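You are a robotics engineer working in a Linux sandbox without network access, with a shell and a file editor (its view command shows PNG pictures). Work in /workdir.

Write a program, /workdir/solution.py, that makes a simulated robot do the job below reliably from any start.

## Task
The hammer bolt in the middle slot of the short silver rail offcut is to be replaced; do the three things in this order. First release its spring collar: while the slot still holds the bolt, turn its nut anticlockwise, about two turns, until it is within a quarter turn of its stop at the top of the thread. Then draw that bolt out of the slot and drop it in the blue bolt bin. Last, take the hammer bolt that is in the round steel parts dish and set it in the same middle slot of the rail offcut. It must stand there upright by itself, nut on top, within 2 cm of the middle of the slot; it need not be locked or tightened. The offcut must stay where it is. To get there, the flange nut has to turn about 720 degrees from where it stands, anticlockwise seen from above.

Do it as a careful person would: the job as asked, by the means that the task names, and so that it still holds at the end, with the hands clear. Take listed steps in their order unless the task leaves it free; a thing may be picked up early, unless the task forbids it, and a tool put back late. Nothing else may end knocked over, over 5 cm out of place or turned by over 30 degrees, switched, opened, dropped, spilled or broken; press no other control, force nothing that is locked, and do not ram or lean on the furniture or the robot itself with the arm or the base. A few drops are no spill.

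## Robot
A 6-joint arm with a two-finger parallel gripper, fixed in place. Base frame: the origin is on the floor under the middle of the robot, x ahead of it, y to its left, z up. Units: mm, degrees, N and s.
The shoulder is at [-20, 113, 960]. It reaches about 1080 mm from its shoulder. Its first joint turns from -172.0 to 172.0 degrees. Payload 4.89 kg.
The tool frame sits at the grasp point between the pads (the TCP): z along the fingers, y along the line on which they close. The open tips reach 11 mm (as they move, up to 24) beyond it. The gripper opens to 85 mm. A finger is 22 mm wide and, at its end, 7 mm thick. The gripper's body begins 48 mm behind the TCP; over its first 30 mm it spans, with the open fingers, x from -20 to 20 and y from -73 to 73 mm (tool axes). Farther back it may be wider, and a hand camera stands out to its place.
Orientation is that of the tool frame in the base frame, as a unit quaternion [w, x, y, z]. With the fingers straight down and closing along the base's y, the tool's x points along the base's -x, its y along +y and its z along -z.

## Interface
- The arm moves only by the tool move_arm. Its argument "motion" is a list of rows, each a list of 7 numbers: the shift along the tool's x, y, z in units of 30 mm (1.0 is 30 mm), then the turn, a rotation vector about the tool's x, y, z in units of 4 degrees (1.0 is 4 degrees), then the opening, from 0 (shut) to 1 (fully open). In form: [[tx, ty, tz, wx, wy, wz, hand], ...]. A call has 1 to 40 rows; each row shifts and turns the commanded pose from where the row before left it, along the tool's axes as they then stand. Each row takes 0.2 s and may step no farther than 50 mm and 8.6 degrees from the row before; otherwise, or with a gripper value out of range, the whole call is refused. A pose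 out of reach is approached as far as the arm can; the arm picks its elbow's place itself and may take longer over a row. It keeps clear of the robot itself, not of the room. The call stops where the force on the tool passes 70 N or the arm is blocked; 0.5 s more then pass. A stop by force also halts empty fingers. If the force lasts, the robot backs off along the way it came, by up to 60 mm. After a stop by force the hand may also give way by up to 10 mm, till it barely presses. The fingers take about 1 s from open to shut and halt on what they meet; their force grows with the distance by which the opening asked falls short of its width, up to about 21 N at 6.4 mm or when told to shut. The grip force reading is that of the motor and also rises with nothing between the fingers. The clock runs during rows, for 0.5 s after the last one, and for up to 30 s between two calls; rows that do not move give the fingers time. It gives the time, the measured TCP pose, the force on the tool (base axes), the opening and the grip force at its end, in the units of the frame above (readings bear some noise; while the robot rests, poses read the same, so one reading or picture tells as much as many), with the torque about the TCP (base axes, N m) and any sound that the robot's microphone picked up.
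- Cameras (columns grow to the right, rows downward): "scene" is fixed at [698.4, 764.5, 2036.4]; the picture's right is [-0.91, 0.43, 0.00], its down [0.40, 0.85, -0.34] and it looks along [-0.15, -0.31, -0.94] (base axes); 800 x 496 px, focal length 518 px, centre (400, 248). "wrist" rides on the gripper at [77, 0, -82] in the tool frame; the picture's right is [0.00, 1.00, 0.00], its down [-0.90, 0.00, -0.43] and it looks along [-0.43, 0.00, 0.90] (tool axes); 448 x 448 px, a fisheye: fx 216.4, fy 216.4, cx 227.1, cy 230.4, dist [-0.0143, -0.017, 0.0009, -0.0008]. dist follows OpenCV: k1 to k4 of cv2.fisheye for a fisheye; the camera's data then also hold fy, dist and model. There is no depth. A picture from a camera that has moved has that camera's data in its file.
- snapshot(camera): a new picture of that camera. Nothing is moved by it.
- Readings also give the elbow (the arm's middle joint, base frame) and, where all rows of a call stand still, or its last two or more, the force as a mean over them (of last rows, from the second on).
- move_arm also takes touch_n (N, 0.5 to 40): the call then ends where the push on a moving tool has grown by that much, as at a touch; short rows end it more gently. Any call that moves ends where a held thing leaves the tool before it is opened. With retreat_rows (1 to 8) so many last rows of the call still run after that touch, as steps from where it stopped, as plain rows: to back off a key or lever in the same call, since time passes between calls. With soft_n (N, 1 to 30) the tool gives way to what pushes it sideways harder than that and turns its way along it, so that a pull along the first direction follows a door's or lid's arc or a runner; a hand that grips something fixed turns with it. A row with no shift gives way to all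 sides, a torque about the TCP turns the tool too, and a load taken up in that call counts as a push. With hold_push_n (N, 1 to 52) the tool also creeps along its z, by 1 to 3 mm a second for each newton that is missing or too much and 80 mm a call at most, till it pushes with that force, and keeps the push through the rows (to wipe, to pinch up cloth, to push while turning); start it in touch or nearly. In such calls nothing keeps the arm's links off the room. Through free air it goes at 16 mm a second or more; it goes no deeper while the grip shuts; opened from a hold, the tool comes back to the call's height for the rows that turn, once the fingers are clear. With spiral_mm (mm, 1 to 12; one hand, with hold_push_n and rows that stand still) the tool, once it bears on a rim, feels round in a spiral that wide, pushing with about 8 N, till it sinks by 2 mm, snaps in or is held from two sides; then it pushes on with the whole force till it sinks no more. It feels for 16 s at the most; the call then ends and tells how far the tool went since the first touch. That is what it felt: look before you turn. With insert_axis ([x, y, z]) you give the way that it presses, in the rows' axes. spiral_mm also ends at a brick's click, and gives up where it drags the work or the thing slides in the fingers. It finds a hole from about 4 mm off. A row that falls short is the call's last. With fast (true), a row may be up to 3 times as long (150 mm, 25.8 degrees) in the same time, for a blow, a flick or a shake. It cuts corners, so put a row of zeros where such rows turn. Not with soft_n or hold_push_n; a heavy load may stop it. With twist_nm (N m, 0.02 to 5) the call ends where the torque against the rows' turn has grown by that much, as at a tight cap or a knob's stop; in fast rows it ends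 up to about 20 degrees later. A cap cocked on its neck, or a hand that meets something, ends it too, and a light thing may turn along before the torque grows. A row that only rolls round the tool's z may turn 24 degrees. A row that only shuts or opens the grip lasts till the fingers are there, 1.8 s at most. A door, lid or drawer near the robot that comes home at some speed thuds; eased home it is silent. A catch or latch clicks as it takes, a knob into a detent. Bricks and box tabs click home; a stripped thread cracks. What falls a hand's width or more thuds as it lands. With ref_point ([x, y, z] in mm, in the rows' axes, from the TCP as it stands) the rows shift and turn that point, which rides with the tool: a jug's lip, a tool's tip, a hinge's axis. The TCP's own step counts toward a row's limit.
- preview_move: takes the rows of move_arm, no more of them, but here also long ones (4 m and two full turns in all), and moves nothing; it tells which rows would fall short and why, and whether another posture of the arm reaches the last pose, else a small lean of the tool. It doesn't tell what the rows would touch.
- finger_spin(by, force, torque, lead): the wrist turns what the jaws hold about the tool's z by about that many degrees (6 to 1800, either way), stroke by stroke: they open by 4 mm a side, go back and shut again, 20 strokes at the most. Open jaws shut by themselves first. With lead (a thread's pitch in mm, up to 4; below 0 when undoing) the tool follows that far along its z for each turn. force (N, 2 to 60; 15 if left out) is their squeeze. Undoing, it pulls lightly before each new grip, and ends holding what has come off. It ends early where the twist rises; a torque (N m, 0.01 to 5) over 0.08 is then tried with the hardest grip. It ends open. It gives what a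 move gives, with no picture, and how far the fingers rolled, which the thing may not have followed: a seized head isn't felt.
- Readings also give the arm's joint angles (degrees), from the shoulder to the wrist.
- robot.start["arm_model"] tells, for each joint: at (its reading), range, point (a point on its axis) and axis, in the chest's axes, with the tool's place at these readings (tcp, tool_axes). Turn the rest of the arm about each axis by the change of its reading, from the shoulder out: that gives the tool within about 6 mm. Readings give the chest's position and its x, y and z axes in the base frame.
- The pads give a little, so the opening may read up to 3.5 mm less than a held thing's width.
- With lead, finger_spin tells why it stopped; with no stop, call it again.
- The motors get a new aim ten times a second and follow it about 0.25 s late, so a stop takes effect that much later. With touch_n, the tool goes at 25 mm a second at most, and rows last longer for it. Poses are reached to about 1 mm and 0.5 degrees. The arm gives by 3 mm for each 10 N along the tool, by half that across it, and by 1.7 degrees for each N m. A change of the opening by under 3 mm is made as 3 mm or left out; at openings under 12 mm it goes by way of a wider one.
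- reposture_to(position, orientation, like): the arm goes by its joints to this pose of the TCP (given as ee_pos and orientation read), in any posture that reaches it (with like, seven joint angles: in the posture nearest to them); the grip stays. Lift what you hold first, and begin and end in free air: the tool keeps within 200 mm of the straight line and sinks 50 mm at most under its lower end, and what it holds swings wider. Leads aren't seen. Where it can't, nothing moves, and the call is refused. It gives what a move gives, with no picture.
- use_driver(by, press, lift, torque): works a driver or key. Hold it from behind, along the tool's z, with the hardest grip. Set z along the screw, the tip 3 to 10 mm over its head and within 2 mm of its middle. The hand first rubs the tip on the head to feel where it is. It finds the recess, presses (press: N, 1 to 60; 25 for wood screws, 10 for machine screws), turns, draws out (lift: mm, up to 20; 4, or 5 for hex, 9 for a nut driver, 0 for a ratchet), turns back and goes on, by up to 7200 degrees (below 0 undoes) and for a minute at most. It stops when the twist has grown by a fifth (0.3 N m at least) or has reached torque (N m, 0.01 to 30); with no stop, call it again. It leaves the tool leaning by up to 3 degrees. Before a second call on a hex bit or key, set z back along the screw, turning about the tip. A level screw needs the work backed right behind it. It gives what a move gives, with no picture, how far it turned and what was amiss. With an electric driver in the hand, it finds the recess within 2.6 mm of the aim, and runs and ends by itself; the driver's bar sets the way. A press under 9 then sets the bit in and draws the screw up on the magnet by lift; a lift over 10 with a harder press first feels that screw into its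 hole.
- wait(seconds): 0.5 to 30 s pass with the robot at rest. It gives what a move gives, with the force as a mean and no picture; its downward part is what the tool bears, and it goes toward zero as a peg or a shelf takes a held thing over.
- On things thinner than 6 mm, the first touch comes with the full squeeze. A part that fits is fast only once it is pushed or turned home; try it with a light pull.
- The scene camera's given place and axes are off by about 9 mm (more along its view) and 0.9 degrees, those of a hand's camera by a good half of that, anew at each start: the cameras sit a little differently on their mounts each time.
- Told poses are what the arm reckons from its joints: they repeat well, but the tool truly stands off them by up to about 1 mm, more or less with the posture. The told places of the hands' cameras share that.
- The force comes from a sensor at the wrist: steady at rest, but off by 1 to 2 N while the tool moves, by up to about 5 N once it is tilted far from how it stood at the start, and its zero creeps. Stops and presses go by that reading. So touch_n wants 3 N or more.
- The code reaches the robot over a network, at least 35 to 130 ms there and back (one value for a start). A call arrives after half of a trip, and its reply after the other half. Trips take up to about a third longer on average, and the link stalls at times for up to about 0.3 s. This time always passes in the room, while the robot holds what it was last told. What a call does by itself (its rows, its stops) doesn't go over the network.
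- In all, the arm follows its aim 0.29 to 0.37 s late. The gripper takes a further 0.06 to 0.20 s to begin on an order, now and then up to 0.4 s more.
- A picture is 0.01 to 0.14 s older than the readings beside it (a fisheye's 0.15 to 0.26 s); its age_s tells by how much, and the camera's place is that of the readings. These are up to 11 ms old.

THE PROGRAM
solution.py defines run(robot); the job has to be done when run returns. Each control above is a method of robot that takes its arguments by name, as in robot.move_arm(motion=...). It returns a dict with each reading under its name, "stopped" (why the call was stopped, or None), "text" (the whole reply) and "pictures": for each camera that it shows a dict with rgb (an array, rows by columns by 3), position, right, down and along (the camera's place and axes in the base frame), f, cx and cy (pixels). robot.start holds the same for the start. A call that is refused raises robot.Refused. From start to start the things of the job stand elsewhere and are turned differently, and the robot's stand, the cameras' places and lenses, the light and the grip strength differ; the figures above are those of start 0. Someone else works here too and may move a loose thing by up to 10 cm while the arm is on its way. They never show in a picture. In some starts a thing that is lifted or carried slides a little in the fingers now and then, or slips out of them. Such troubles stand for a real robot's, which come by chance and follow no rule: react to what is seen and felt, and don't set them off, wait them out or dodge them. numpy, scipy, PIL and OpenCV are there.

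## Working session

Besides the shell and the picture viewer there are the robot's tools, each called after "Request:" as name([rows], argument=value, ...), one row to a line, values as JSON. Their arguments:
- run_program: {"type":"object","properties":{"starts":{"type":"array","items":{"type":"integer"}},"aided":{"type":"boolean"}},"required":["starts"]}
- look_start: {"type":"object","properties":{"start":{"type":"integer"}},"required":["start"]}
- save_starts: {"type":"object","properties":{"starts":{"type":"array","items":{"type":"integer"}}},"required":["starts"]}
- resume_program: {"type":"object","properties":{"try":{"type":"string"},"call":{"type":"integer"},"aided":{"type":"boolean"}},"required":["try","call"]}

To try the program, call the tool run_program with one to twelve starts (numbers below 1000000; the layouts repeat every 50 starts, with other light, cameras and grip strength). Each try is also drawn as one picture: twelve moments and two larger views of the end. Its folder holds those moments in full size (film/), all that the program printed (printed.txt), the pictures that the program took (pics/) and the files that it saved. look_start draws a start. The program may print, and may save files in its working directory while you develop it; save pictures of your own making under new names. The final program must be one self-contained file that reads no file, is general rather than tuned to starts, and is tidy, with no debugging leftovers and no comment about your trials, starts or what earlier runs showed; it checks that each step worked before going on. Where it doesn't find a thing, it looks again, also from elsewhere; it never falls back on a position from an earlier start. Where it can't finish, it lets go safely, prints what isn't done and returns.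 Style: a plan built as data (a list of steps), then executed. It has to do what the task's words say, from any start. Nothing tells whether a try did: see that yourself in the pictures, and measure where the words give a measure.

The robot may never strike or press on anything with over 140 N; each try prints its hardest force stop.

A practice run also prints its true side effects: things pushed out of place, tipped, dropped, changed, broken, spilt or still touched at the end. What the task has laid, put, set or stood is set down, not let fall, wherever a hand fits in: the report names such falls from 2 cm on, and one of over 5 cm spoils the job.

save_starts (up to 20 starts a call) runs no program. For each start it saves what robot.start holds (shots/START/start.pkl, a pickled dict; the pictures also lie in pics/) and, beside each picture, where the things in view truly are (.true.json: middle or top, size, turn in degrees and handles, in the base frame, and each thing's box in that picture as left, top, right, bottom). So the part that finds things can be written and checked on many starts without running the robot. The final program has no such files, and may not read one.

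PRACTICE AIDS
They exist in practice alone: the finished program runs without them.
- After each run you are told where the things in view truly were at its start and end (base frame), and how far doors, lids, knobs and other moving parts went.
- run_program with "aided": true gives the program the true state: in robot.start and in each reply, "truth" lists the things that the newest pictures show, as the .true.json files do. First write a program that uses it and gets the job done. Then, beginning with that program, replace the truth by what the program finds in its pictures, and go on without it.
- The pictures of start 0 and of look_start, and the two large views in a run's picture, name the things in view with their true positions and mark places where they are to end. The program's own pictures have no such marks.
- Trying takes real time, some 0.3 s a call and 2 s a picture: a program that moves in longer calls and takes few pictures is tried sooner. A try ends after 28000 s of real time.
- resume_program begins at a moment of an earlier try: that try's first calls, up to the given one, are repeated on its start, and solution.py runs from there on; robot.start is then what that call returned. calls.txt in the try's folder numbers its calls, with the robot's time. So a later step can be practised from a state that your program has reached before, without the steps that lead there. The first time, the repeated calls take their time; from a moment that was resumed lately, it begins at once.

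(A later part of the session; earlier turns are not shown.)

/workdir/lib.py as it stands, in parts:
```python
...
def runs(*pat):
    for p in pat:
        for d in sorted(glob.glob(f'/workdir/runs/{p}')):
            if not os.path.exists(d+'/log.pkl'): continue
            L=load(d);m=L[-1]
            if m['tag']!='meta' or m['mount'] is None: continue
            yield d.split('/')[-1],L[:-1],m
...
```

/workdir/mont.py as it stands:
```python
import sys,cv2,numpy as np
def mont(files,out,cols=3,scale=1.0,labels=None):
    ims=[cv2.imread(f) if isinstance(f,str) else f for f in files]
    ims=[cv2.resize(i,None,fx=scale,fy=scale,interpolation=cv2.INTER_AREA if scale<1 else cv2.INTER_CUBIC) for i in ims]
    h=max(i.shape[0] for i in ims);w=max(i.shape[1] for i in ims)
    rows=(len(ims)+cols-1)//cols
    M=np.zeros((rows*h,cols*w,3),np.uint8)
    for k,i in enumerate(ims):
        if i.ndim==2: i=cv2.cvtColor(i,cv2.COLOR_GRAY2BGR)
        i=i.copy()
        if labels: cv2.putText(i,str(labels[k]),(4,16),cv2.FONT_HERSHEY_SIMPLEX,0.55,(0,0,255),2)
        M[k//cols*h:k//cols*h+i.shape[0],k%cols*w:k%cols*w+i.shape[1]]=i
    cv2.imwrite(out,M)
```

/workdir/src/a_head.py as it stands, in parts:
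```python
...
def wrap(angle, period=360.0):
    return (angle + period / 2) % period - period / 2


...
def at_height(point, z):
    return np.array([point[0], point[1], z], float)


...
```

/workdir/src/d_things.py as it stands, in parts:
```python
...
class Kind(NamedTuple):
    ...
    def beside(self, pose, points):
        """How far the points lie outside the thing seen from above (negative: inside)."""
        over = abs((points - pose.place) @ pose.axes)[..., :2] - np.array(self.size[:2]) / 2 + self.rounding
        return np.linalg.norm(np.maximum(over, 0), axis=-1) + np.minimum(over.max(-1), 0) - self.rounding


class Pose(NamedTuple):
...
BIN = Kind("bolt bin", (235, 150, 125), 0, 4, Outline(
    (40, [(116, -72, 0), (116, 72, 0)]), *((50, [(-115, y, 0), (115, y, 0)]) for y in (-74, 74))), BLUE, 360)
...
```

Request:
run_program(starts=[100,102,104,106,107,108,109,111,116,125,127,131], aided=true)

```text
start 100: the program ran to its end; ended at 224 s after 96 calls; force stops 0; side effects: none; picture: runs/030_start100/film.png
truly, at the start (base frame, mm): flange nut middle [376.0, 723.0, 975.0], turned to 720.0 degrees (shut 0.0, open 3703.0); hammer bolt middle [376.0, 723.0, 965.0], turned 125.0 degrees; bolt bin middle [878.0, 432.0, 912.0], turned -64.0 degrees; rail offcut middle [376.0, 723.0, 900.0], turned 125.0 degrees
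truly, at the end (base frame, mm): flange nut middle [921.0, 414.0, 866.0], turned to -0.0 degrees (shut 0.0, open 3703.0); hammer bolt middle [908.0, 414.0, 869.0], turned 86.0 degrees; bolt bin middle [878.0, 432.0, 912.0], turned -64.0 degrees; hammer bolt middle [376.0, 722.0, 965.0], turned 123.0 degrees; rail offcut middle [376.0, 723.0, 900.0], turned 125.0 degrees; flange nut middle [376.0, 722.0, 979.0], turned to 0.0 degrees (shut 0.0, open 3703.0); sprung washer middle [376.0, 722.0, 953.0], slid to -0.0 (shut 0.0, open 18.0); steel parts dish middle [420.0, 440.0, 871.0], turned 0.0 degrees; slotted rail middle [291.0, 1050.0, 900.0], turned 0.0 degrees
truly, parts that move: flange nut turns from 0 (shut) to 3703 (open) degrees: 720 at the start, 0 to 720 on the way, -0 at the end; flange nut turns from 0 (shut) to 3703 (open) degrees: 720 at the start, 720 to 720 on the way, 720 at the end; sprung washer slides from 0 (shut) to 18 (open) mm: -0 at the start, -0 to -0 on the way, -0 at the end; flange nut turns from 0 (shut) to 3703 (open) degrees: 0 at the start, 0 to 0 on the way, 0 at the end; flange nut turns from 0 (shut) to 3703 (open) degrees: 720 at the start, 720 to 720 on the way, 720 at the end; flange nut turns from 0 (shut) to 3703 (open) degrees: 611.1 at the start, 611.1 to 611.1 on the way, 611.1 at the end; flange nut turns from 0 (shut) to 3703 (open) degrees: 610.2 at the start, 610.2 to 610.2 on the way, 610.2 at the end; flange nut turns from 0 (shut) to 3703 (open) degrees: 491.2 at the start, 370.7 to 491.2 on the way, 370.7 at the end
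The bolt is replaced.
turned 725 [z21 tw0 L20] 12.9 calls 96 t 224.2

start 102: the program ran to its end; ended at 287 s after 118 calls; force stops 0; side effects: none; picture: runs/030_start102/film.png
truly, at the start (base frame, mm): flange nut middle [280.0, 691.0, 975.0], turned to 720.0 degrees (shut 0.0, open 3703.0); bolt bin middle [705.0, 491.0, 912.0], turned -90.0 degrees; rail offcut middle [280.0, 691.0, 900.0], turned 128.0 degrees
truly, at the end (base frame, mm): flange nut middle [692.0, 492.0, 894.0], turned to 0.0 degrees (shut 0.0, open 3703.0); hammer bolt middle [692.0, 492.0, 880.0], turned 100.0 degrees; bolt bin middle [705.0, 491.0, 913.0], turned -90.0 degrees; hammer bolt middle [281.0, 689.0, 965.0], turned -54.0 degrees; rail offcut middle [280.0, 691.0, 900.0], turned 128.0 degrees; flange nut middle [281.0, 689.0, 979.0], turned to 0.0 degrees (shut 0.0, open 3703.0); sprung washer middle [281.0, 689.0, 953.0], slid to -0.0 (shut 0.0, open 18.0); steel parts dish middle [420.0, 440.0, 871.0], turned 0.0 degrees; slotted rail middle [291.0, 1050.0, 900.0], turned 0.0 degrees
truly, parts that move: flange nut turns from 0 (shut) to 3703 (open) degrees: 720 at the start, 720 to 720 on the way, 720 at the end; flange nut turns from 0 (shut) to 3703 (open) degrees: 720 at the start, 720 to 720 on the way, 720 at the end; sprung washer slides from 0 (shut) to 18 (open) mm: -0 at the start, -0 to -0 on the way, -0 at the end; flange nut turns from 0 (shut) to 3703 (open) degrees: 0 at the start, 0 to 0 on the way, 0 at the end; flange nut turns from 0 (shut) to 3703 (open) degrees: 720 at the start, 610 to 720 on the way, 610 at the end; flange nut turns from 0 (shut) to 3703 (open) degrees: 489.7 at the start, 369.9 to 489.7 on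 the way, 369.9 at the end; flange nut turns from 0 (shut) to 3703 (open) degrees: 250.2 at the start, 250.2 to 250.2 on the way, 250.2 at the end; flange nut turns from 0 (shut) to 3703 (open) degrees: 250.2 at the start, 250.2 to 250.2 on the way, 250.2 at the end
The bolt is replaced.
turned 725 [z23 tw-1 L20] [z13 tw3 L20] 0.3 0.3 11.1 calls 118 t 286.5

start 104: the program ran to its end; ended at 234 s after 105 calls; force stops 0; side effects: none; picture: runs/030_start104/film.png
truly, at the start (base frame, mm): flange nut middle [295.0, 741.0, 975.0], turned to 720.0 degrees (shut 0.0, open 3703.0); hammer bolt middle [295.0, 741.0, 965.0], turned -143.0 degrees; bolt bin middle [654.0, 393.0, 912.0], turned -118.0 degrees; rail offcut middle [295.0, 741.0, 900.0], turned -143.0 degrees; flange nut middle [370.0, 390.0, 904.0], turned to 0.0 degrees (shut 0.0, open 3703.0)
truly, at the end (base frame, mm): flange nut middle [650.0, 396.0, 894.0], turned to 0.0 degrees (shut 0.0, open 3703.0); hammer bolt middle [650.0, 396.0, 880.0], turned 179.0 degrees; bolt bin middle [654.0, 393.0, 913.0], turned -118.0 degrees; hammer bolt middle [295.0, 741.0, 965.0], turned 36.0 degrees; rail offcut middle [295.0, 741.0, 900.0], turned -143.0 degrees; flange nut middle [295.0, 741.0, 979.0], turned to 0.0 degrees (shut 0.0, open 3703.0); sprung washer middle [295.0, 741.0, 953.0], slid to -0.0 (shut 0.0, open 18.0); slotted rail middle [241.0, 1000.0, 900.0], turned 0.0 degrees
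truly, parts that move: flange nut turns from 0 (shut) to 3703 (open) degrees: 720 at the start, 720 to 720 on the way, 720 at the end; flange nut turns from 0 (shut) to 3703 (open) degrees: 0 at the start, 0 to 0 on the way, -0 at the end; sprung washer slides from 0 (shut) to 18 (open) mm: -0 at the start, -0 to -0 on the way, -0 at the end; flange nut turns from 0 (shut) to 3703 (open) degrees: 638.2 at the start, 517.2 to 638.2 on the way, 517.2 at the end; flange nut turns from 0 (shut) to 3703 (open) degrees: 517.3 at the start, 397 to 517.3 on the way, 397 at the end; flange nut turns from 0 (shut) to 3703 (open) degrees: 278.5 at the start, 158.3 to 278.5 on the way, 158.3 at the end; flange nut turns from 0 (shut) to 3703 (open) degrees: 155.8 at the start, 155.8 to 155.8 on the way, 155.8 at the end; flange nut turns from 0 (shut) to 3703 (open) degrees: 155.8 at the start, 155.8 to 155.8 on the way, 155.8 at the end
The bolt is replaced.
turned 725 [z11 tw3 L20] 0.9 0.9 11.7 calls 105 t 233.5

start 106: the program ran to its end; ended at 226 s after 95 calls; force stops 0; side effects: none; picture: runs/030_start106/film.png
truly, at the start (base frame, mm): flange nut middle [229.0, 684.0, 975.0], turned to 720.0 degrees (shut 0.0, open 3703.0); hammer bolt middle [229.0, 684.0, 965.0], turned -145.0 degrees; bolt bin middle [869.0, 405.0, 912.0], turned 177.0 degrees; hammer bolt middle [420.0, 440.0, 890.0], turned 0.0 degrees; rail offcut middle [229.0, 684.0, 900.0], turned -145.0 degrees
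truly, at the end (base frame, mm): flange nut middle [880.0, 402.0, 894.0], turned to 0.0 degrees (shut 0.0, open 3703.0); hammer bolt middle [880.0, 402.0, 880.0], turned 115.0 degrees; bolt bin middle [869.0, 405.0, 912.0], turned 177.0 degrees; hammer bolt middle [229.0, 684.0, 965.0], turned 34.0 degrees; rail offcut middle [229.0, 684.0, 900.0], turned -145.0 degrees; flange nut middle [229.0, 684.0, 979.0], turned to 0.0 degrees (shut 0.0, open 3703.0); sprung washer middle [229.0, 684.0, 953.0], slid to -0.0 (shut 0.0, open 18.0); steel parts dish middle [420.0, 440.0, 871.0], turned 0.0 degrees
truly, parts that move: flange nut turns from 0 (shut) to 3703 (open) degrees: 720 at the start, 0 to 720 on the way, 0 at the end; flange nut turns from 0 (shut) to 3703 (open) degrees: 720 at the start, 720 to 720 on the way, 720 at the end; sprung washer slides from 0 (shut) to 18 (open) mm: -0 at the start, -0 to -0 on the way, -0 at the end; flange nut turns from 0 (shut) to 3703 (open) degrees: 0 at the start, 0 to 0 on the way, 0 at the end; flange nut turns from 0 (shut) to 3703 (open) degrees: 632.6 at the start, 513.3 to 632.6 on the way, 513.3 at the end; flange nut turns from 0 (shut) to 3703 (open) degrees: 513.2 at the start, 393.2 to 513.2 on the way, 393.2 at the end; flange nut turns from 0 (shut) to 3703 (open) degrees: 273.2 at the start, 152.9 to 273.2 on the way, 152.9 at the end; flange nut turns from 0 (shut) to 3703 (open) degrees: 33.5 at the start, -0 to 33.5 on the way, 0 at the end
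The bolt is replaced.
turned 726 [z13 tw-0 L20] 11.9 calls 95 t 226.1

start 107: the program ran to its end; ended at 241 s after 99 calls; force stops 0; side effects: none; picture: runs/030_start107/film.png
truly, at the start (base frame, mm): flange nut middle [806.0, 68.0, 975.0], turned to 720.0 degrees (shut 0.0, open 3703.0); hammer bolt middle [806.0, 68.0, 965.0], turned -88.0 degrees; bolt bin middle [475.0, -79.0, 912.0], turned 2.0 degrees; hammer bolt middle [490.0, 130.0, 890.0], turned -90.0 degrees; rail offcut middle [806.0, 68.0, 900.0], turned -88.0 degrees
truly, at the end (base frame, mm): flange nut middle [476.0, -60.0, 894.0], turned to 0.0 degrees (shut 0.0, open 3703.0); hammer bolt middle [476.0, -60.0, 880.0], turned -106.0 degrees; bolt bin middle [475.0, -79.0, 913.0], turned 2.0 degrees; hammer bolt middle [805.0, 69.0, 965.0], turned -88.0 degrees; rail offcut middle [806.0, 68.0, 900.0], turned -88.0 degrees; flange nut middle [805.0, 69.0, 979.0], turned to 2.0 degrees (shut 0.0, open 3703.0); sprung washer middle [805.0, 69.0, 953.0], slid to -0.0 (shut 0.0, open 18.0); marker pen middle [780.0, -190.0, 859.0], turned -65.0 degrees; ring spanner middle [696.0, -203.0, 854.0], turned -78.0 degrees; short bracket middle [920.0, -230.0, 856.0], turned -20.0 degrees; steel parts dish middle [490.0, 130.0, 871.0], turned -90.0 degrees; slotted rail middle [1100.0, 259.0, 900.0], turned -90.0 degrees; sprung washer middle [476.0, -60.0, 868.0], slid to -0.0 (shut 0.0, open 18.0)
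truly, parts that move: flange nut turns from 0 (shut) to 3703 (open) degrees: 720 at the start, 720 to 720 on the way, 720 at the end; flange nut turns from 0 (shut) to 3703 (open) degrees: 720 at the start, 720 to 720 on the way, 720 at the end; sprung washer slides from 0 (shut) to 18 (open) mm: -0 at the start, -0 to -0 on the way, -0 at the end; flange nut turns from 0 (shut) to 3703 (open) degrees: 0 at the start, 0 to 0 on the way, 0 at the end; flange nut turns from 0 (shut) to 3703 (open) degrees: 720 at the start, 520.7 to 720 on the way, 520.7 at the end; flange nut turns from 0 (shut) to 3703 (open) degrees: 401.2 at the start, 401.1 to 401.2 on the way, 401.1 at the end; flange nut turns from 0 (shut) to 3703 (open) degrees: 281.3 at the start, 161.1 to 281.3 on the way, 161.1 at the end; flange nut turns from 0 (shut) to 3703 (open) degrees: 40.9 at the start, -0 to 40.9 on the way, -0 at the end
The bolt is replaced.
turned 725 [z11 tw-0 L20] 0.1 10.4 calls 99 t 241.3

start 108: the program ran to its end; ended at 292 s after 139 calls; force stops 0; side effects: none; picture: runs/030_start108/film.png
truly, at the start (base frame, mm): flange nut middle [467.0, 842.0, 975.0], turned to 720.0 degrees (shut 0.0, open 3703.0); hammer bolt middle [467.0, 842.0, 965.0], turned -159.0 degrees; bolt bin middle [748.0, 414.0, 912.0], turned 88.0 degrees; hammer bolt middle [420.0, 440.0, 890.0], turned 0.0 degrees; rail offcut middle [467.0, 842.0, 900.0], turned -159.0 degrees
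truly, at the end (base frame, mm): flange nut middle [663.0, 404.0, 866.0], turned to -0.0 degrees (shut 0.0, open 3703.0); hammer bolt middle [676.0, 402.0, 869.0], turned 80.0 degrees; bolt bin middle [748.0, 414.0, 913.0], turned 88.0 degrees; hammer bolt middle [466.0, 841.0, 965.0], turned 21.0 degrees; rail offcut middle [467.0, 842.0, 900.0], turned -159.0 degrees; flange nut middle [466.0, 841.0, 979.0], turned to 0.0 degrees (shut 0.0, open 3703.0); sprung washer middle [466.0, 841.0, 953.0], slid to -0.0 (shut 0.0, open 18.0); slotted rail middle [291.0, 1050.0, 900.0], turned 0.0 degrees; marker pen middle [740.0, 730.0, 859.0], turned 25.0 degrees; short bracket middle [780.0, 870.0, 856.0], turned 70.0 degrees; ring spanner middle [753.0, 646.0, 854.0], turned 12.0 degrees
truly, parts that move: flange nut turns from 0 (shut) to 3703 (open) degrees: 720 at the start, 720 to 720 on the way, 720 at the end; flange nut turns from 0 (shut) to 3703 (open) degrees: 720 at the start, 720 to 720 on the way, 720 at the end; sprung washer slides from 0 (shut) to 18 (open) mm: -0 at the start, -0 to -0 on the way, -0 at the end; flange nut turns from 0 (shut) to 3703 (open) degrees: 0 at the start, 0 to 0 on the way, 0 at the end; flange nut turns from 0 (shut) to 3703 (open) degrees: 720 at the start, 597.1 to 720 on the way, 597.1 at the end; flange nut turns from 0 (shut) to 3703 (open) degrees: 718.6 at the start, 718.6 to 718.6 on the way, 718.6 at the end; flange nut turns from 0 (shut) to 3703 (open) degrees: 717 at the start, 655.1 to 717 on the way, 655.1 at the end; flange nut turns from 0 (shut) to 3703 (open) degrees: 594.5 at the start, 474.5 to 594.5 on the way, 474.5 at the end
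The bolt is replaced.
turned 724 [z10 tw-2 L24] 0.1 0.1 -0.3 0.0 0.2 [z14 tw-2 L24] 10.4 calls 139 t 292.2

start 109: the program ran to its end; ended at 240 s after 102 calls; force stops 0; side effects: none; picture: runs/030_start109/film.png
truly, at the start (base frame, mm): flange nut middle [239.0, 488.0, 975.0], turned to 720.0 degrees (shut 0.0, open 3703.0); bolt bin middle [732.0, 371.0, 912.0], turned -174.0 degrees; rail offcut middle [239.0, 488.0, 900.0], turned -107.0 degrees; sprung washer middle [239.0, 488.0, 953.0], slid to -0.0 (shut 0.0, open 18.0); flange nut middle [420.0, 390.0, 904.0], turned to 0.0 degrees (shut 0.0, open 3703.0); sprung washer middle [420.0, 390.0, 878.0], slid to -0.0 (shut 0.0, open 18.0)
truly, at the end (base frame, mm): flange nut middle [734.0, 349.0, 894.0], turned to 0.0 degrees (shut 0.0, open 3703.0); bolt bin middle [732.0, 371.0, 912.0], turned -174.0 degrees; hammer bolt middle [238.0, 487.0, 965.0], turned 73.0 degrees; rail offcut middle [239.0, 488.0, 900.0], turned -107.0 degrees; flange nut middle [238.0, 487.0, 979.0], turned to 0.0 degrees (shut 0.0, open 3703.0); sprung washer middle [238.0, 487.0, 953.0], slid to -0.0 (shut 0.0, open 18.0); steel parts dish middle [420.0, 390.0, 871.0], turned 0.0 degrees
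truly, parts that move: flange nut turns from 0 (shut) to 3703 (open) degrees: 720 at the start, 720 to 720 on the way, 720 at the end; sprung washer slides from 0 (shut) to 18 (open) mm: -0 at the start, -0 to -0 on the way, -0 at the end; flange nut turns from 0 (shut) to 3703 (open) degrees: 0 at the start, 0 to 0 on the way, 0 at the end; flange nut turns from 0 (shut) to 3703 (open) degrees: 720 at the start, 621.5 to 720 on the way, 621.5 at the end; flange nut turns from 0 (shut) to 3703 (open) degrees: 501.5 at the start, 381.3 to 501.5 on the way, 381.3 at the end; flange nut turns from 0 (shut) to 3703 (open) degrees: 261.7 at the start, 141.9 to 261.7 on the way, 141.9 at the end; flange nut turns from 0 (shut) to 3703 (open) degrees: 21.9 at the start, 0 to 21.9 on the way, 0 at the end; flange nut turns from 0 (shut) to 3703 (open) degrees: 0 at the start, 0 to 0 on the way, 0 at the end
The bolt is replaced.
turned 726 [z11 tw1 L20] 0.5 0.5 11.1 calls 102 t 239.7

start 111: the program ran to its end; ended at 233 s after 97 calls; force stops 0; side effects: none; picture: runs/030_start111/film.png
truly, at the start (base frame, mm): flange nut middle [246.0, 764.0, 975.0], turned to 720.0 degrees (shut 0.0, open 3703.0); hammer bolt middle [246.0, 764.0, 965.0], turned -12.0 degrees; bolt bin middle [963.0, 433.0, 912.0], turned -85.0 degrees; rail offcut middle [246.0, 764.0, 900.0], turned -12.0 degrees
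truly, at the end (base frame, mm): flange nut middle [1020.0, 389.0, 894.0], turned to 0.0 degrees (shut 0.0, open 3703.0); bolt bin middle [963.0, 433.0, 912.0], turned -85.0 degrees; hammer bolt middle [245.0, 765.0, 965.0], turned -14.0 degrees; rail offcut middle [246.0, 764.0, 900.0], turned -12.0 degrees; flange nut middle [245.0, 765.0, 979.0], turned to 0.0 degrees (shut 0.0, open 3703.0); sprung washer middle [245.0, 765.0, 953.0], slid to -0.0 (shut 0.0, open 18.0); slotted rail middle [341.0, 1050.0, 900.0], turned 0.0 degrees; angle connector middle [73.0, 1066.0, 916.0], turned 0.0 degrees
truly, parts that move: flange nut turns from 0 (shut) to 3703 (open) degrees: 720 at the start, 0 to 720 on the way, 0 at the end; flange nut turns from 0 (shut) to 3703 (open) degrees: 720 at the start, 720 to 720 on the way, 720 at the end; sprung washer slides from 0 (shut) to 18 (open) mm: -0 at the start, -0 to -0 on the way, -0 at the end; flange nut turns from 0 (shut) to 3703 (open) degrees: 0 at the start, 0 to 0 on the way, -0 at the end; flange nut turns from 0 (shut) to 3703 (open) degrees: 720 at the start, 720 to 720 on the way, 720 at the end; flange nut turns from 0 (shut) to 3703 (open) degrees: 644.1 at the start, 644.1 to 644.1 on the way, 644.1 at the end; flange nut turns from 0 (shut) to 3703 (open) degrees: 644.1 at the start, 644.1 to 644.1 on the way, 644.1 at the end; flange nut turns from 0 (shut) to 3703 (open) degrees: 524.4 at the start, 524.4 to 524.4 on the way, 524.4 at the end
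The bolt is replaced.
turned 725 [z15 tw0 L20] 11.5 calls 97 t 232.7

start 116: the program ran to its end; ended at 225 s after 95 calls; force stops 0; side effects: none; picture: runs/030_start116/film.png
truly, at the start (base frame, mm): flange nut middle [207.0, 658.0, 975.0], turned to 720.0 degrees (shut 0.0, open 3703.0); hammer bolt middle [207.0, 658.0, 965.0], turned 75.0 degrees; bolt bin middle [912.0, 463.0, 912.0], turned 172.0 degrees; rail offcut middle [207.0, 658.0, 900.0], turned 75.0 degrees
truly, at the end (base frame, mm): flange nut middle [958.0, 507.0, 866.0], turned to 0.3 degrees (shut 0.0, open 3703.0); hammer bolt middle [945.0, 505.0, 869.0], turned -33.0 degrees; bolt bin middle [913.0, 463.0, 912.0], turned 172.0 degrees; hammer bolt middle [208.0, 658.0, 965.0], turned 75.0 degrees; rail offcut middle [207.0, 658.0, 900.0], turned 75.0 degrees; flange nut middle [208.0, 658.0, 979.0], turned to 0.0 degrees (shut 0.0, open 3703.0); sprung washer middle [208.0, 658.0, 953.0], slid to -0.0 (shut 0.0, open 18.0); steel parts dish middle [420.0, 440.0, 871.0], turned 0.0 degrees
truly, parts that move: flange nut turns from 0 (shut) to 3703 (open) degrees: 720 at the start, 0 to 720 on the way, 0.3 at the end; flange nut turns from 0 (shut) to 3703 (open) degrees: 720 at the start, 720 to 720 on the way, 720 at the end; sprung washer slides from 0 (shut) to 18 (open) mm: -0 at the start, -0 to -0 on the way, -0 at the end; flange nut turns from 0 (shut) to 3703 (open) degrees: 0 at the start, 0 to 0 on the way, 0 at the end; flange nut turns from 0 (shut) to 3703 (open) degrees: 611.8 at the start, 611.8 to 611.8 on the way, 611.8 at the end; flange nut turns from 0 (shut) to 3703 (open) degrees: 611.8 at the start, 611.8 to 611.8 on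 the way, 611.8 at the end; flange nut turns from 0 (shut) to 3703 (open) degrees: 492.2 at the start, 372.3 to 492.2 on the way, 372.3 at the end; flange nut turns from 0 (shut) to 3703 (open) degrees: 252.4 at the start, 132.7 to 252.4 on the way, 132.7 at the end
The bolt is replaced.
turned 726 [z15 tw-2 L20] 12.3 calls 95 t 225.1

start 125: the program ran to its end; ended at 227 s after 101 calls; force stops 0; side effects: none; picture: runs/030_start125/film.png
truly, at the start (base frame, mm): flange nut middle [777.0, -204.0, 975.0], turned to 720.0 degrees (shut 0.0, open 3703.0); hammer bolt middle [777.0, -204.0, 965.0], turned 26.0 degrees; bolt bin middle [368.0, -576.0, 912.0], turned -2.0 degrees; hammer bolt middle [390.0, -170.0, 890.0], turned -90.0 degrees; rail offcut middle [777.0, -204.0, 900.0], turned 26.0 degrees; flange nut middle [390.0, -170.0, 904.0], turned to 0.0 degrees (shut 0.0, open 3703.0)
truly, at the end (base frame, mm): flange nut middle [339.0, -503.0, 866.0], turned to 0.0 degrees (shut 0.0, open 3703.0); hammer bolt middle [342.0, -516.0, 869.0], turned 139.0 degrees; bolt bin middle [368.0, -576.0, 912.0], turned -2.0 degrees; hammer bolt middle [776.0, -203.0, 965.0], turned 26.0 degrees; rail offcut middle [777.0, -204.0, 900.0], turned 26.0 degrees; flange nut middle [776.0, -203.0, 979.0], turned to 0.0 degrees (shut 0.0, open 3703.0); sprung washer middle [776.0, -203.0, 953.0], slid to -0.0 (shut 0.0, open 18.0); slotted rail middle [1000.0, -41.0, 900.0], turned -90.0 degrees; marker pen middle [680.0, -490.0, 859.0], turned -65.0 degrees; short bracket middle [820.0, -530.0, 856.0], turned -20.0 degrees
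truly, parts that move: flange nut turns from 0 (shut) to 3703 (open) degrees: 720 at the start, 720 to 720 on the way, 720 at the end; flange nut turns from 0 (shut) to 3703 (open) degrees: 0 at the start, 0 to 0 on the way, 0 at the end; flange nut turns from 0 (shut) to 3703 (open) degrees: 720 at the start, 0 to 720 on the way, 0 at the end; sprung washer slides from 0 (shut) to 18 (open) mm: -0 at the start, -0 to -0 on the way, -0 at the end; flange nut turns from 0 (shut) to 3703 (open) degrees: 720 at the start, 720 to 720 on the way, 720 at the end; flange nut turns from 0 (shut) to 3703 (open) degrees: 655.5 at the start, 655 to 655.5 on the way, 655 at the end; flange nut turns from 0 (shut) to 3703 (open) degrees: 535.7 at the start, 535.6 to 535.7 on the way, 535.6 at the end; flange nut turns from 0 (shut) to 3703 (open) degrees: 415.8 at the start, 414.8 to 415.8 on the way, 414.8 at the end
The bolt is replaced.
turned 725 [z13 tw1 L20] 0.0 0.2 10.8 calls 101 t 227.4

start 127: the program ran to its end; ended at 246 s after 109 calls; force stops 0; side effects: none; picture: runs/030_start127/film.png
truly, at the start (base frame, mm): flange nut middle [802.0, 12.0, 975.0], turned to 720.0 degrees (shut 0.0, open 3703.0); hammer bolt middle [802.0, 12.0, 965.0], turned 132.0 degrees; bolt bin middle [433.0, -406.0, 912.0], turned 148.0 degrees; hammer bolt middle [440.0, -20.0, 890.0], turned -90.0 degrees; rail offcut middle [802.0, 12.0, 900.0], turned 132.0 degrees; flange nut middle [440.0, -20.0, 904.0], turned to 0.0 degrees (shut 0.0, open 3703.0); sprung washer middle [440.0, -20.0, 878.0], slid to -0.0 (shut 0.0, open 18.0); steel parts dish middle [440.0, -20.0, 871.0], turned -90.0 degrees
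truly, at the end (base frame, mm): flange nut middle [424.0, -425.0, 894.0], turned to 0.0 degrees (shut 0.0, open 3703.0); hammer bolt middle [424.0, -425.0, 880.0], turned 86.0 degrees; bolt bin middle [433.0, -406.0, 912.0], turned 148.0 degrees; hammer bolt middle [801.0, 14.0, 965.0], turned -48.0 degrees; rail offcut middle [802.0, 12.0, 900.0], turned 132.0 degrees; flange nut middle [801.0, 14.0, 979.0], turned to 0.0 degrees (shut 0.0, open 3703.0); sprung washer middle [801.0, 14.0, 953.0], slid to -0.0 (shut 0.0, open 18.0); slotted rail middle [1050.0, 109.0, 900.0], turned -90.0 degrees
truly, parts that move: flange nut turns from 0 (shut) to 3703 (open) degrees: 720 at the start, 720 to 720 on the way, 720 at the end; flange nut turns from 0 (shut) to 3703 (open) degrees: 0 at the start, 0 to 0 on the way, 0 at the end; sprung washer slides from 0 (shut) to 18 (open) mm: -0 at the start, -0 to -0 on the way, -0 at the end; flange nut turns from 0 (shut) to 3703 (open) degrees: 624.4 at the start, 624.4 to 624.4 on the way, 624.4 at the end; flange nut turns from 0 (shut) to 3703 (open) degrees: 504.9 at the start, 385 to 504.9 on the way, 385 at the end; flange nut turns from 0 (shut) to 3703 (open) degrees: 265 at the start, 145.1 to 265 on the way, 145.1 at the end; flange nut turns from 0 (shut) to 3703 (open) degrees: 25.9 at the start, -0 to 25.9 on the way, 0 at the end; flange nut turns from 0 (shut) to 3703 (open) degrees: 0 at the start, 0 to 0 on the way, 0 at the end
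The bolt is replaced.
turned 725 [z13 tw1 L20] 0.7 -3.2 [z17 tw1 L20] 1.5 1.3 12.2 calls 109 t 246.2

start 131: the program ran to its end; ended at 250 s after 109 calls; force stops 0; side effects: none; picture: runs/030_start131/film.png
truly, at the start (base frame, mm): flange nut middle [814.0, 134.0, 975.0], turned to 720.0 degrees (shut 0.0, open 3703.0); hammer bolt middle [814.0, 134.0, 965.0], turned 132.0 degrees; bolt bin middle [447.0, -185.0, 912.0], turned 34.0 degrees; hammer bolt middle [440.0, 180.0, 890.0], turned -90.0 degrees; rail offcut middle [814.0, 134.0, 900.0], turned 132.0 degrees
truly, at the end (base frame, mm): bolt bin middle [447.0, -185.0, 912.0], turned 34.0 degrees; hammer bolt middle [813.0, 135.0, 965.0], turned 132.0 degrees; rail offcut middle [814.0, 134.0, 900.0], turned 132.0 degrees; flange nut middle [813.0, 135.0, 979.0], turned to 0.0 degrees (shut 0.0, open 3703.0); sprung washer middle [813.0, 135.0, 953.0], slid to -0.0 (shut 0.0, open 18.0); slotted rail middle [1050.0, 308.0, 900.0], turned -90.0 degrees; marker pen middle [730.0, -140.0, 859.0], turned -65.0 degrees; short bracket middle [870.0, -180.0, 856.0], turned -20.0 degrees; ring spanner middle [646.0, -153.0, 854.0], turned -78.0 degrees
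truly, parts that move: flange nut turns from 0 (shut) to 3703 (open) degrees: 720 at the start, 0 to 720 on the way, 0 at the end; flange nut turns from 0 (shut) to 3703 (open) degrees: 720 at the start, 720 to 720 on the way, 720 at the end; sprung washer slides from 0 (shut) to 18 (open) mm: -0 at the start, -0 to -0 on the way, -0 at the end; flange nut turns from 0 (shut) to 3703 (open) degrees: 0 at the start, 0 to 0 on the way, 0 at the end; flange nut turns from 0 (shut) to 3703 (open) degrees: 614.9 at the start, 614.2 to 614.9 on the way, 614.2 at the end; flange nut turns from 0 (shut) to 3703 (open) degrees: 614.2 at the start, 614.2 to 614.2 on the way, 614.2 at the end; flange nut turns from 0 (shut) to 3703 (open) degrees: 495 at the start, 375.3 to 495 on the way, 375.3 at the end; flange nut turns from 0 (shut) to 3703 (open) degrees: 255.7 at the start, 255.5 to 255.7 on the way, 255.5 at the end
The bolt is replaced.
turned 725 [z11 tw-3 L20] 0.5 0.4 0.4 0.4 11.3 calls 109 t 250.2
```

```bash
cd /workdir && cat > t_check.py <<'E'
from lib import *
import sys
for name,L,m in runs(*sys.argv[1:]):
    l=[l for l in L if l['tag']=='bolt_in_bin']
    if not l: print(name,'no bin check');continue
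    T=[t for x in L for t in x['truth'] or [] if t['name']=='bolt bin'][-1]
    tp=Pose(at_height(T['centre'],975),T['yaw']+90)
    B=[t for x in L if x.get('n',0)>=l[0]['n']-3 for t in x['truth'] or [] if t['name'] in('hammer bolt','flange nut') and BIN.beside(tp,np.array(t['centre'],float))<0]
    p,y=m['seen']['bolt bin']
    print(name,'looks',len(l),'in bin',B and (((B[-1]['centre']-tp.place)@tp.axes).round().tolist()),'bin err',((p-tp.place)@tp.axes)[:2].round(),round(wrap(y-tp.yaw)))
E
python t_check.py '029_*' '030_*'
```

```text
029_start113 looks 1 in bin [90.0, 16.0, -106.0] bin err [18.  2.] -179
029_start51 looks 1 in bin [-6.0, 1.0, -81.0] bin err [1. 1.] 0
029_start61 looks 1 in bin [37.0, 43.0, -109.0] bin err [-17.   0.] 180
029_start63 looks 1 in bin [65.0, 8.0, -95.0] bin err [22.  2.] -179
029_start64 looks 1 in bin [-64.0, 38.0, -109.0] bin err [-1. -1.] 0
029_start75 looks 1 in bin [20.0, -1.0, -81.0] bin err [-1. -1.] -1
030_start100 looks 1 in bin [31.0, -35.0, -109.0] bin err [-2.  0.] -180
030_start102 looks 1 in bin [-13.0, 1.0, -81.0] bin err [2. 1.] 1
030_start104 looks 1 in bin [-5.0, 1.0, -95.0] bin err [0. 1.] 1
030_start106 looks 1 in bin [2.0, 11.0, -95.0] bin err [-1.  2.] -1
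030_start107 looks 1 in bin [19.0, -2.0, -95.0] bin err [-1. -1.] 1
030_start108 looks 1 in bin [72.0, 15.0, -106.0] bin err [ 1. -1.] 0
030_start109 looks 1 in bin [22.0, -0.0, -81.0] bin err [-0.  2.] -1
030_start111 looks 1 in bin [53.0, -49.0, -81.0] bin err [-18.   2.] -179
030_start116 looks 1 in bin [-46.0, 26.0, -106.0] bin err [-0.  2.] 0
030_start125 looks 1 in bin [59.0, 28.0, -106.0] bin err [-0. -2.] 0
030_start127 looks 1 in bin [21.0, 2.0, -95.0] bin err [1. 2.] 0
030_start131 looks 1 in bin [19.0, -1.0, -95.0] bin err [-1. -1.] 1
```

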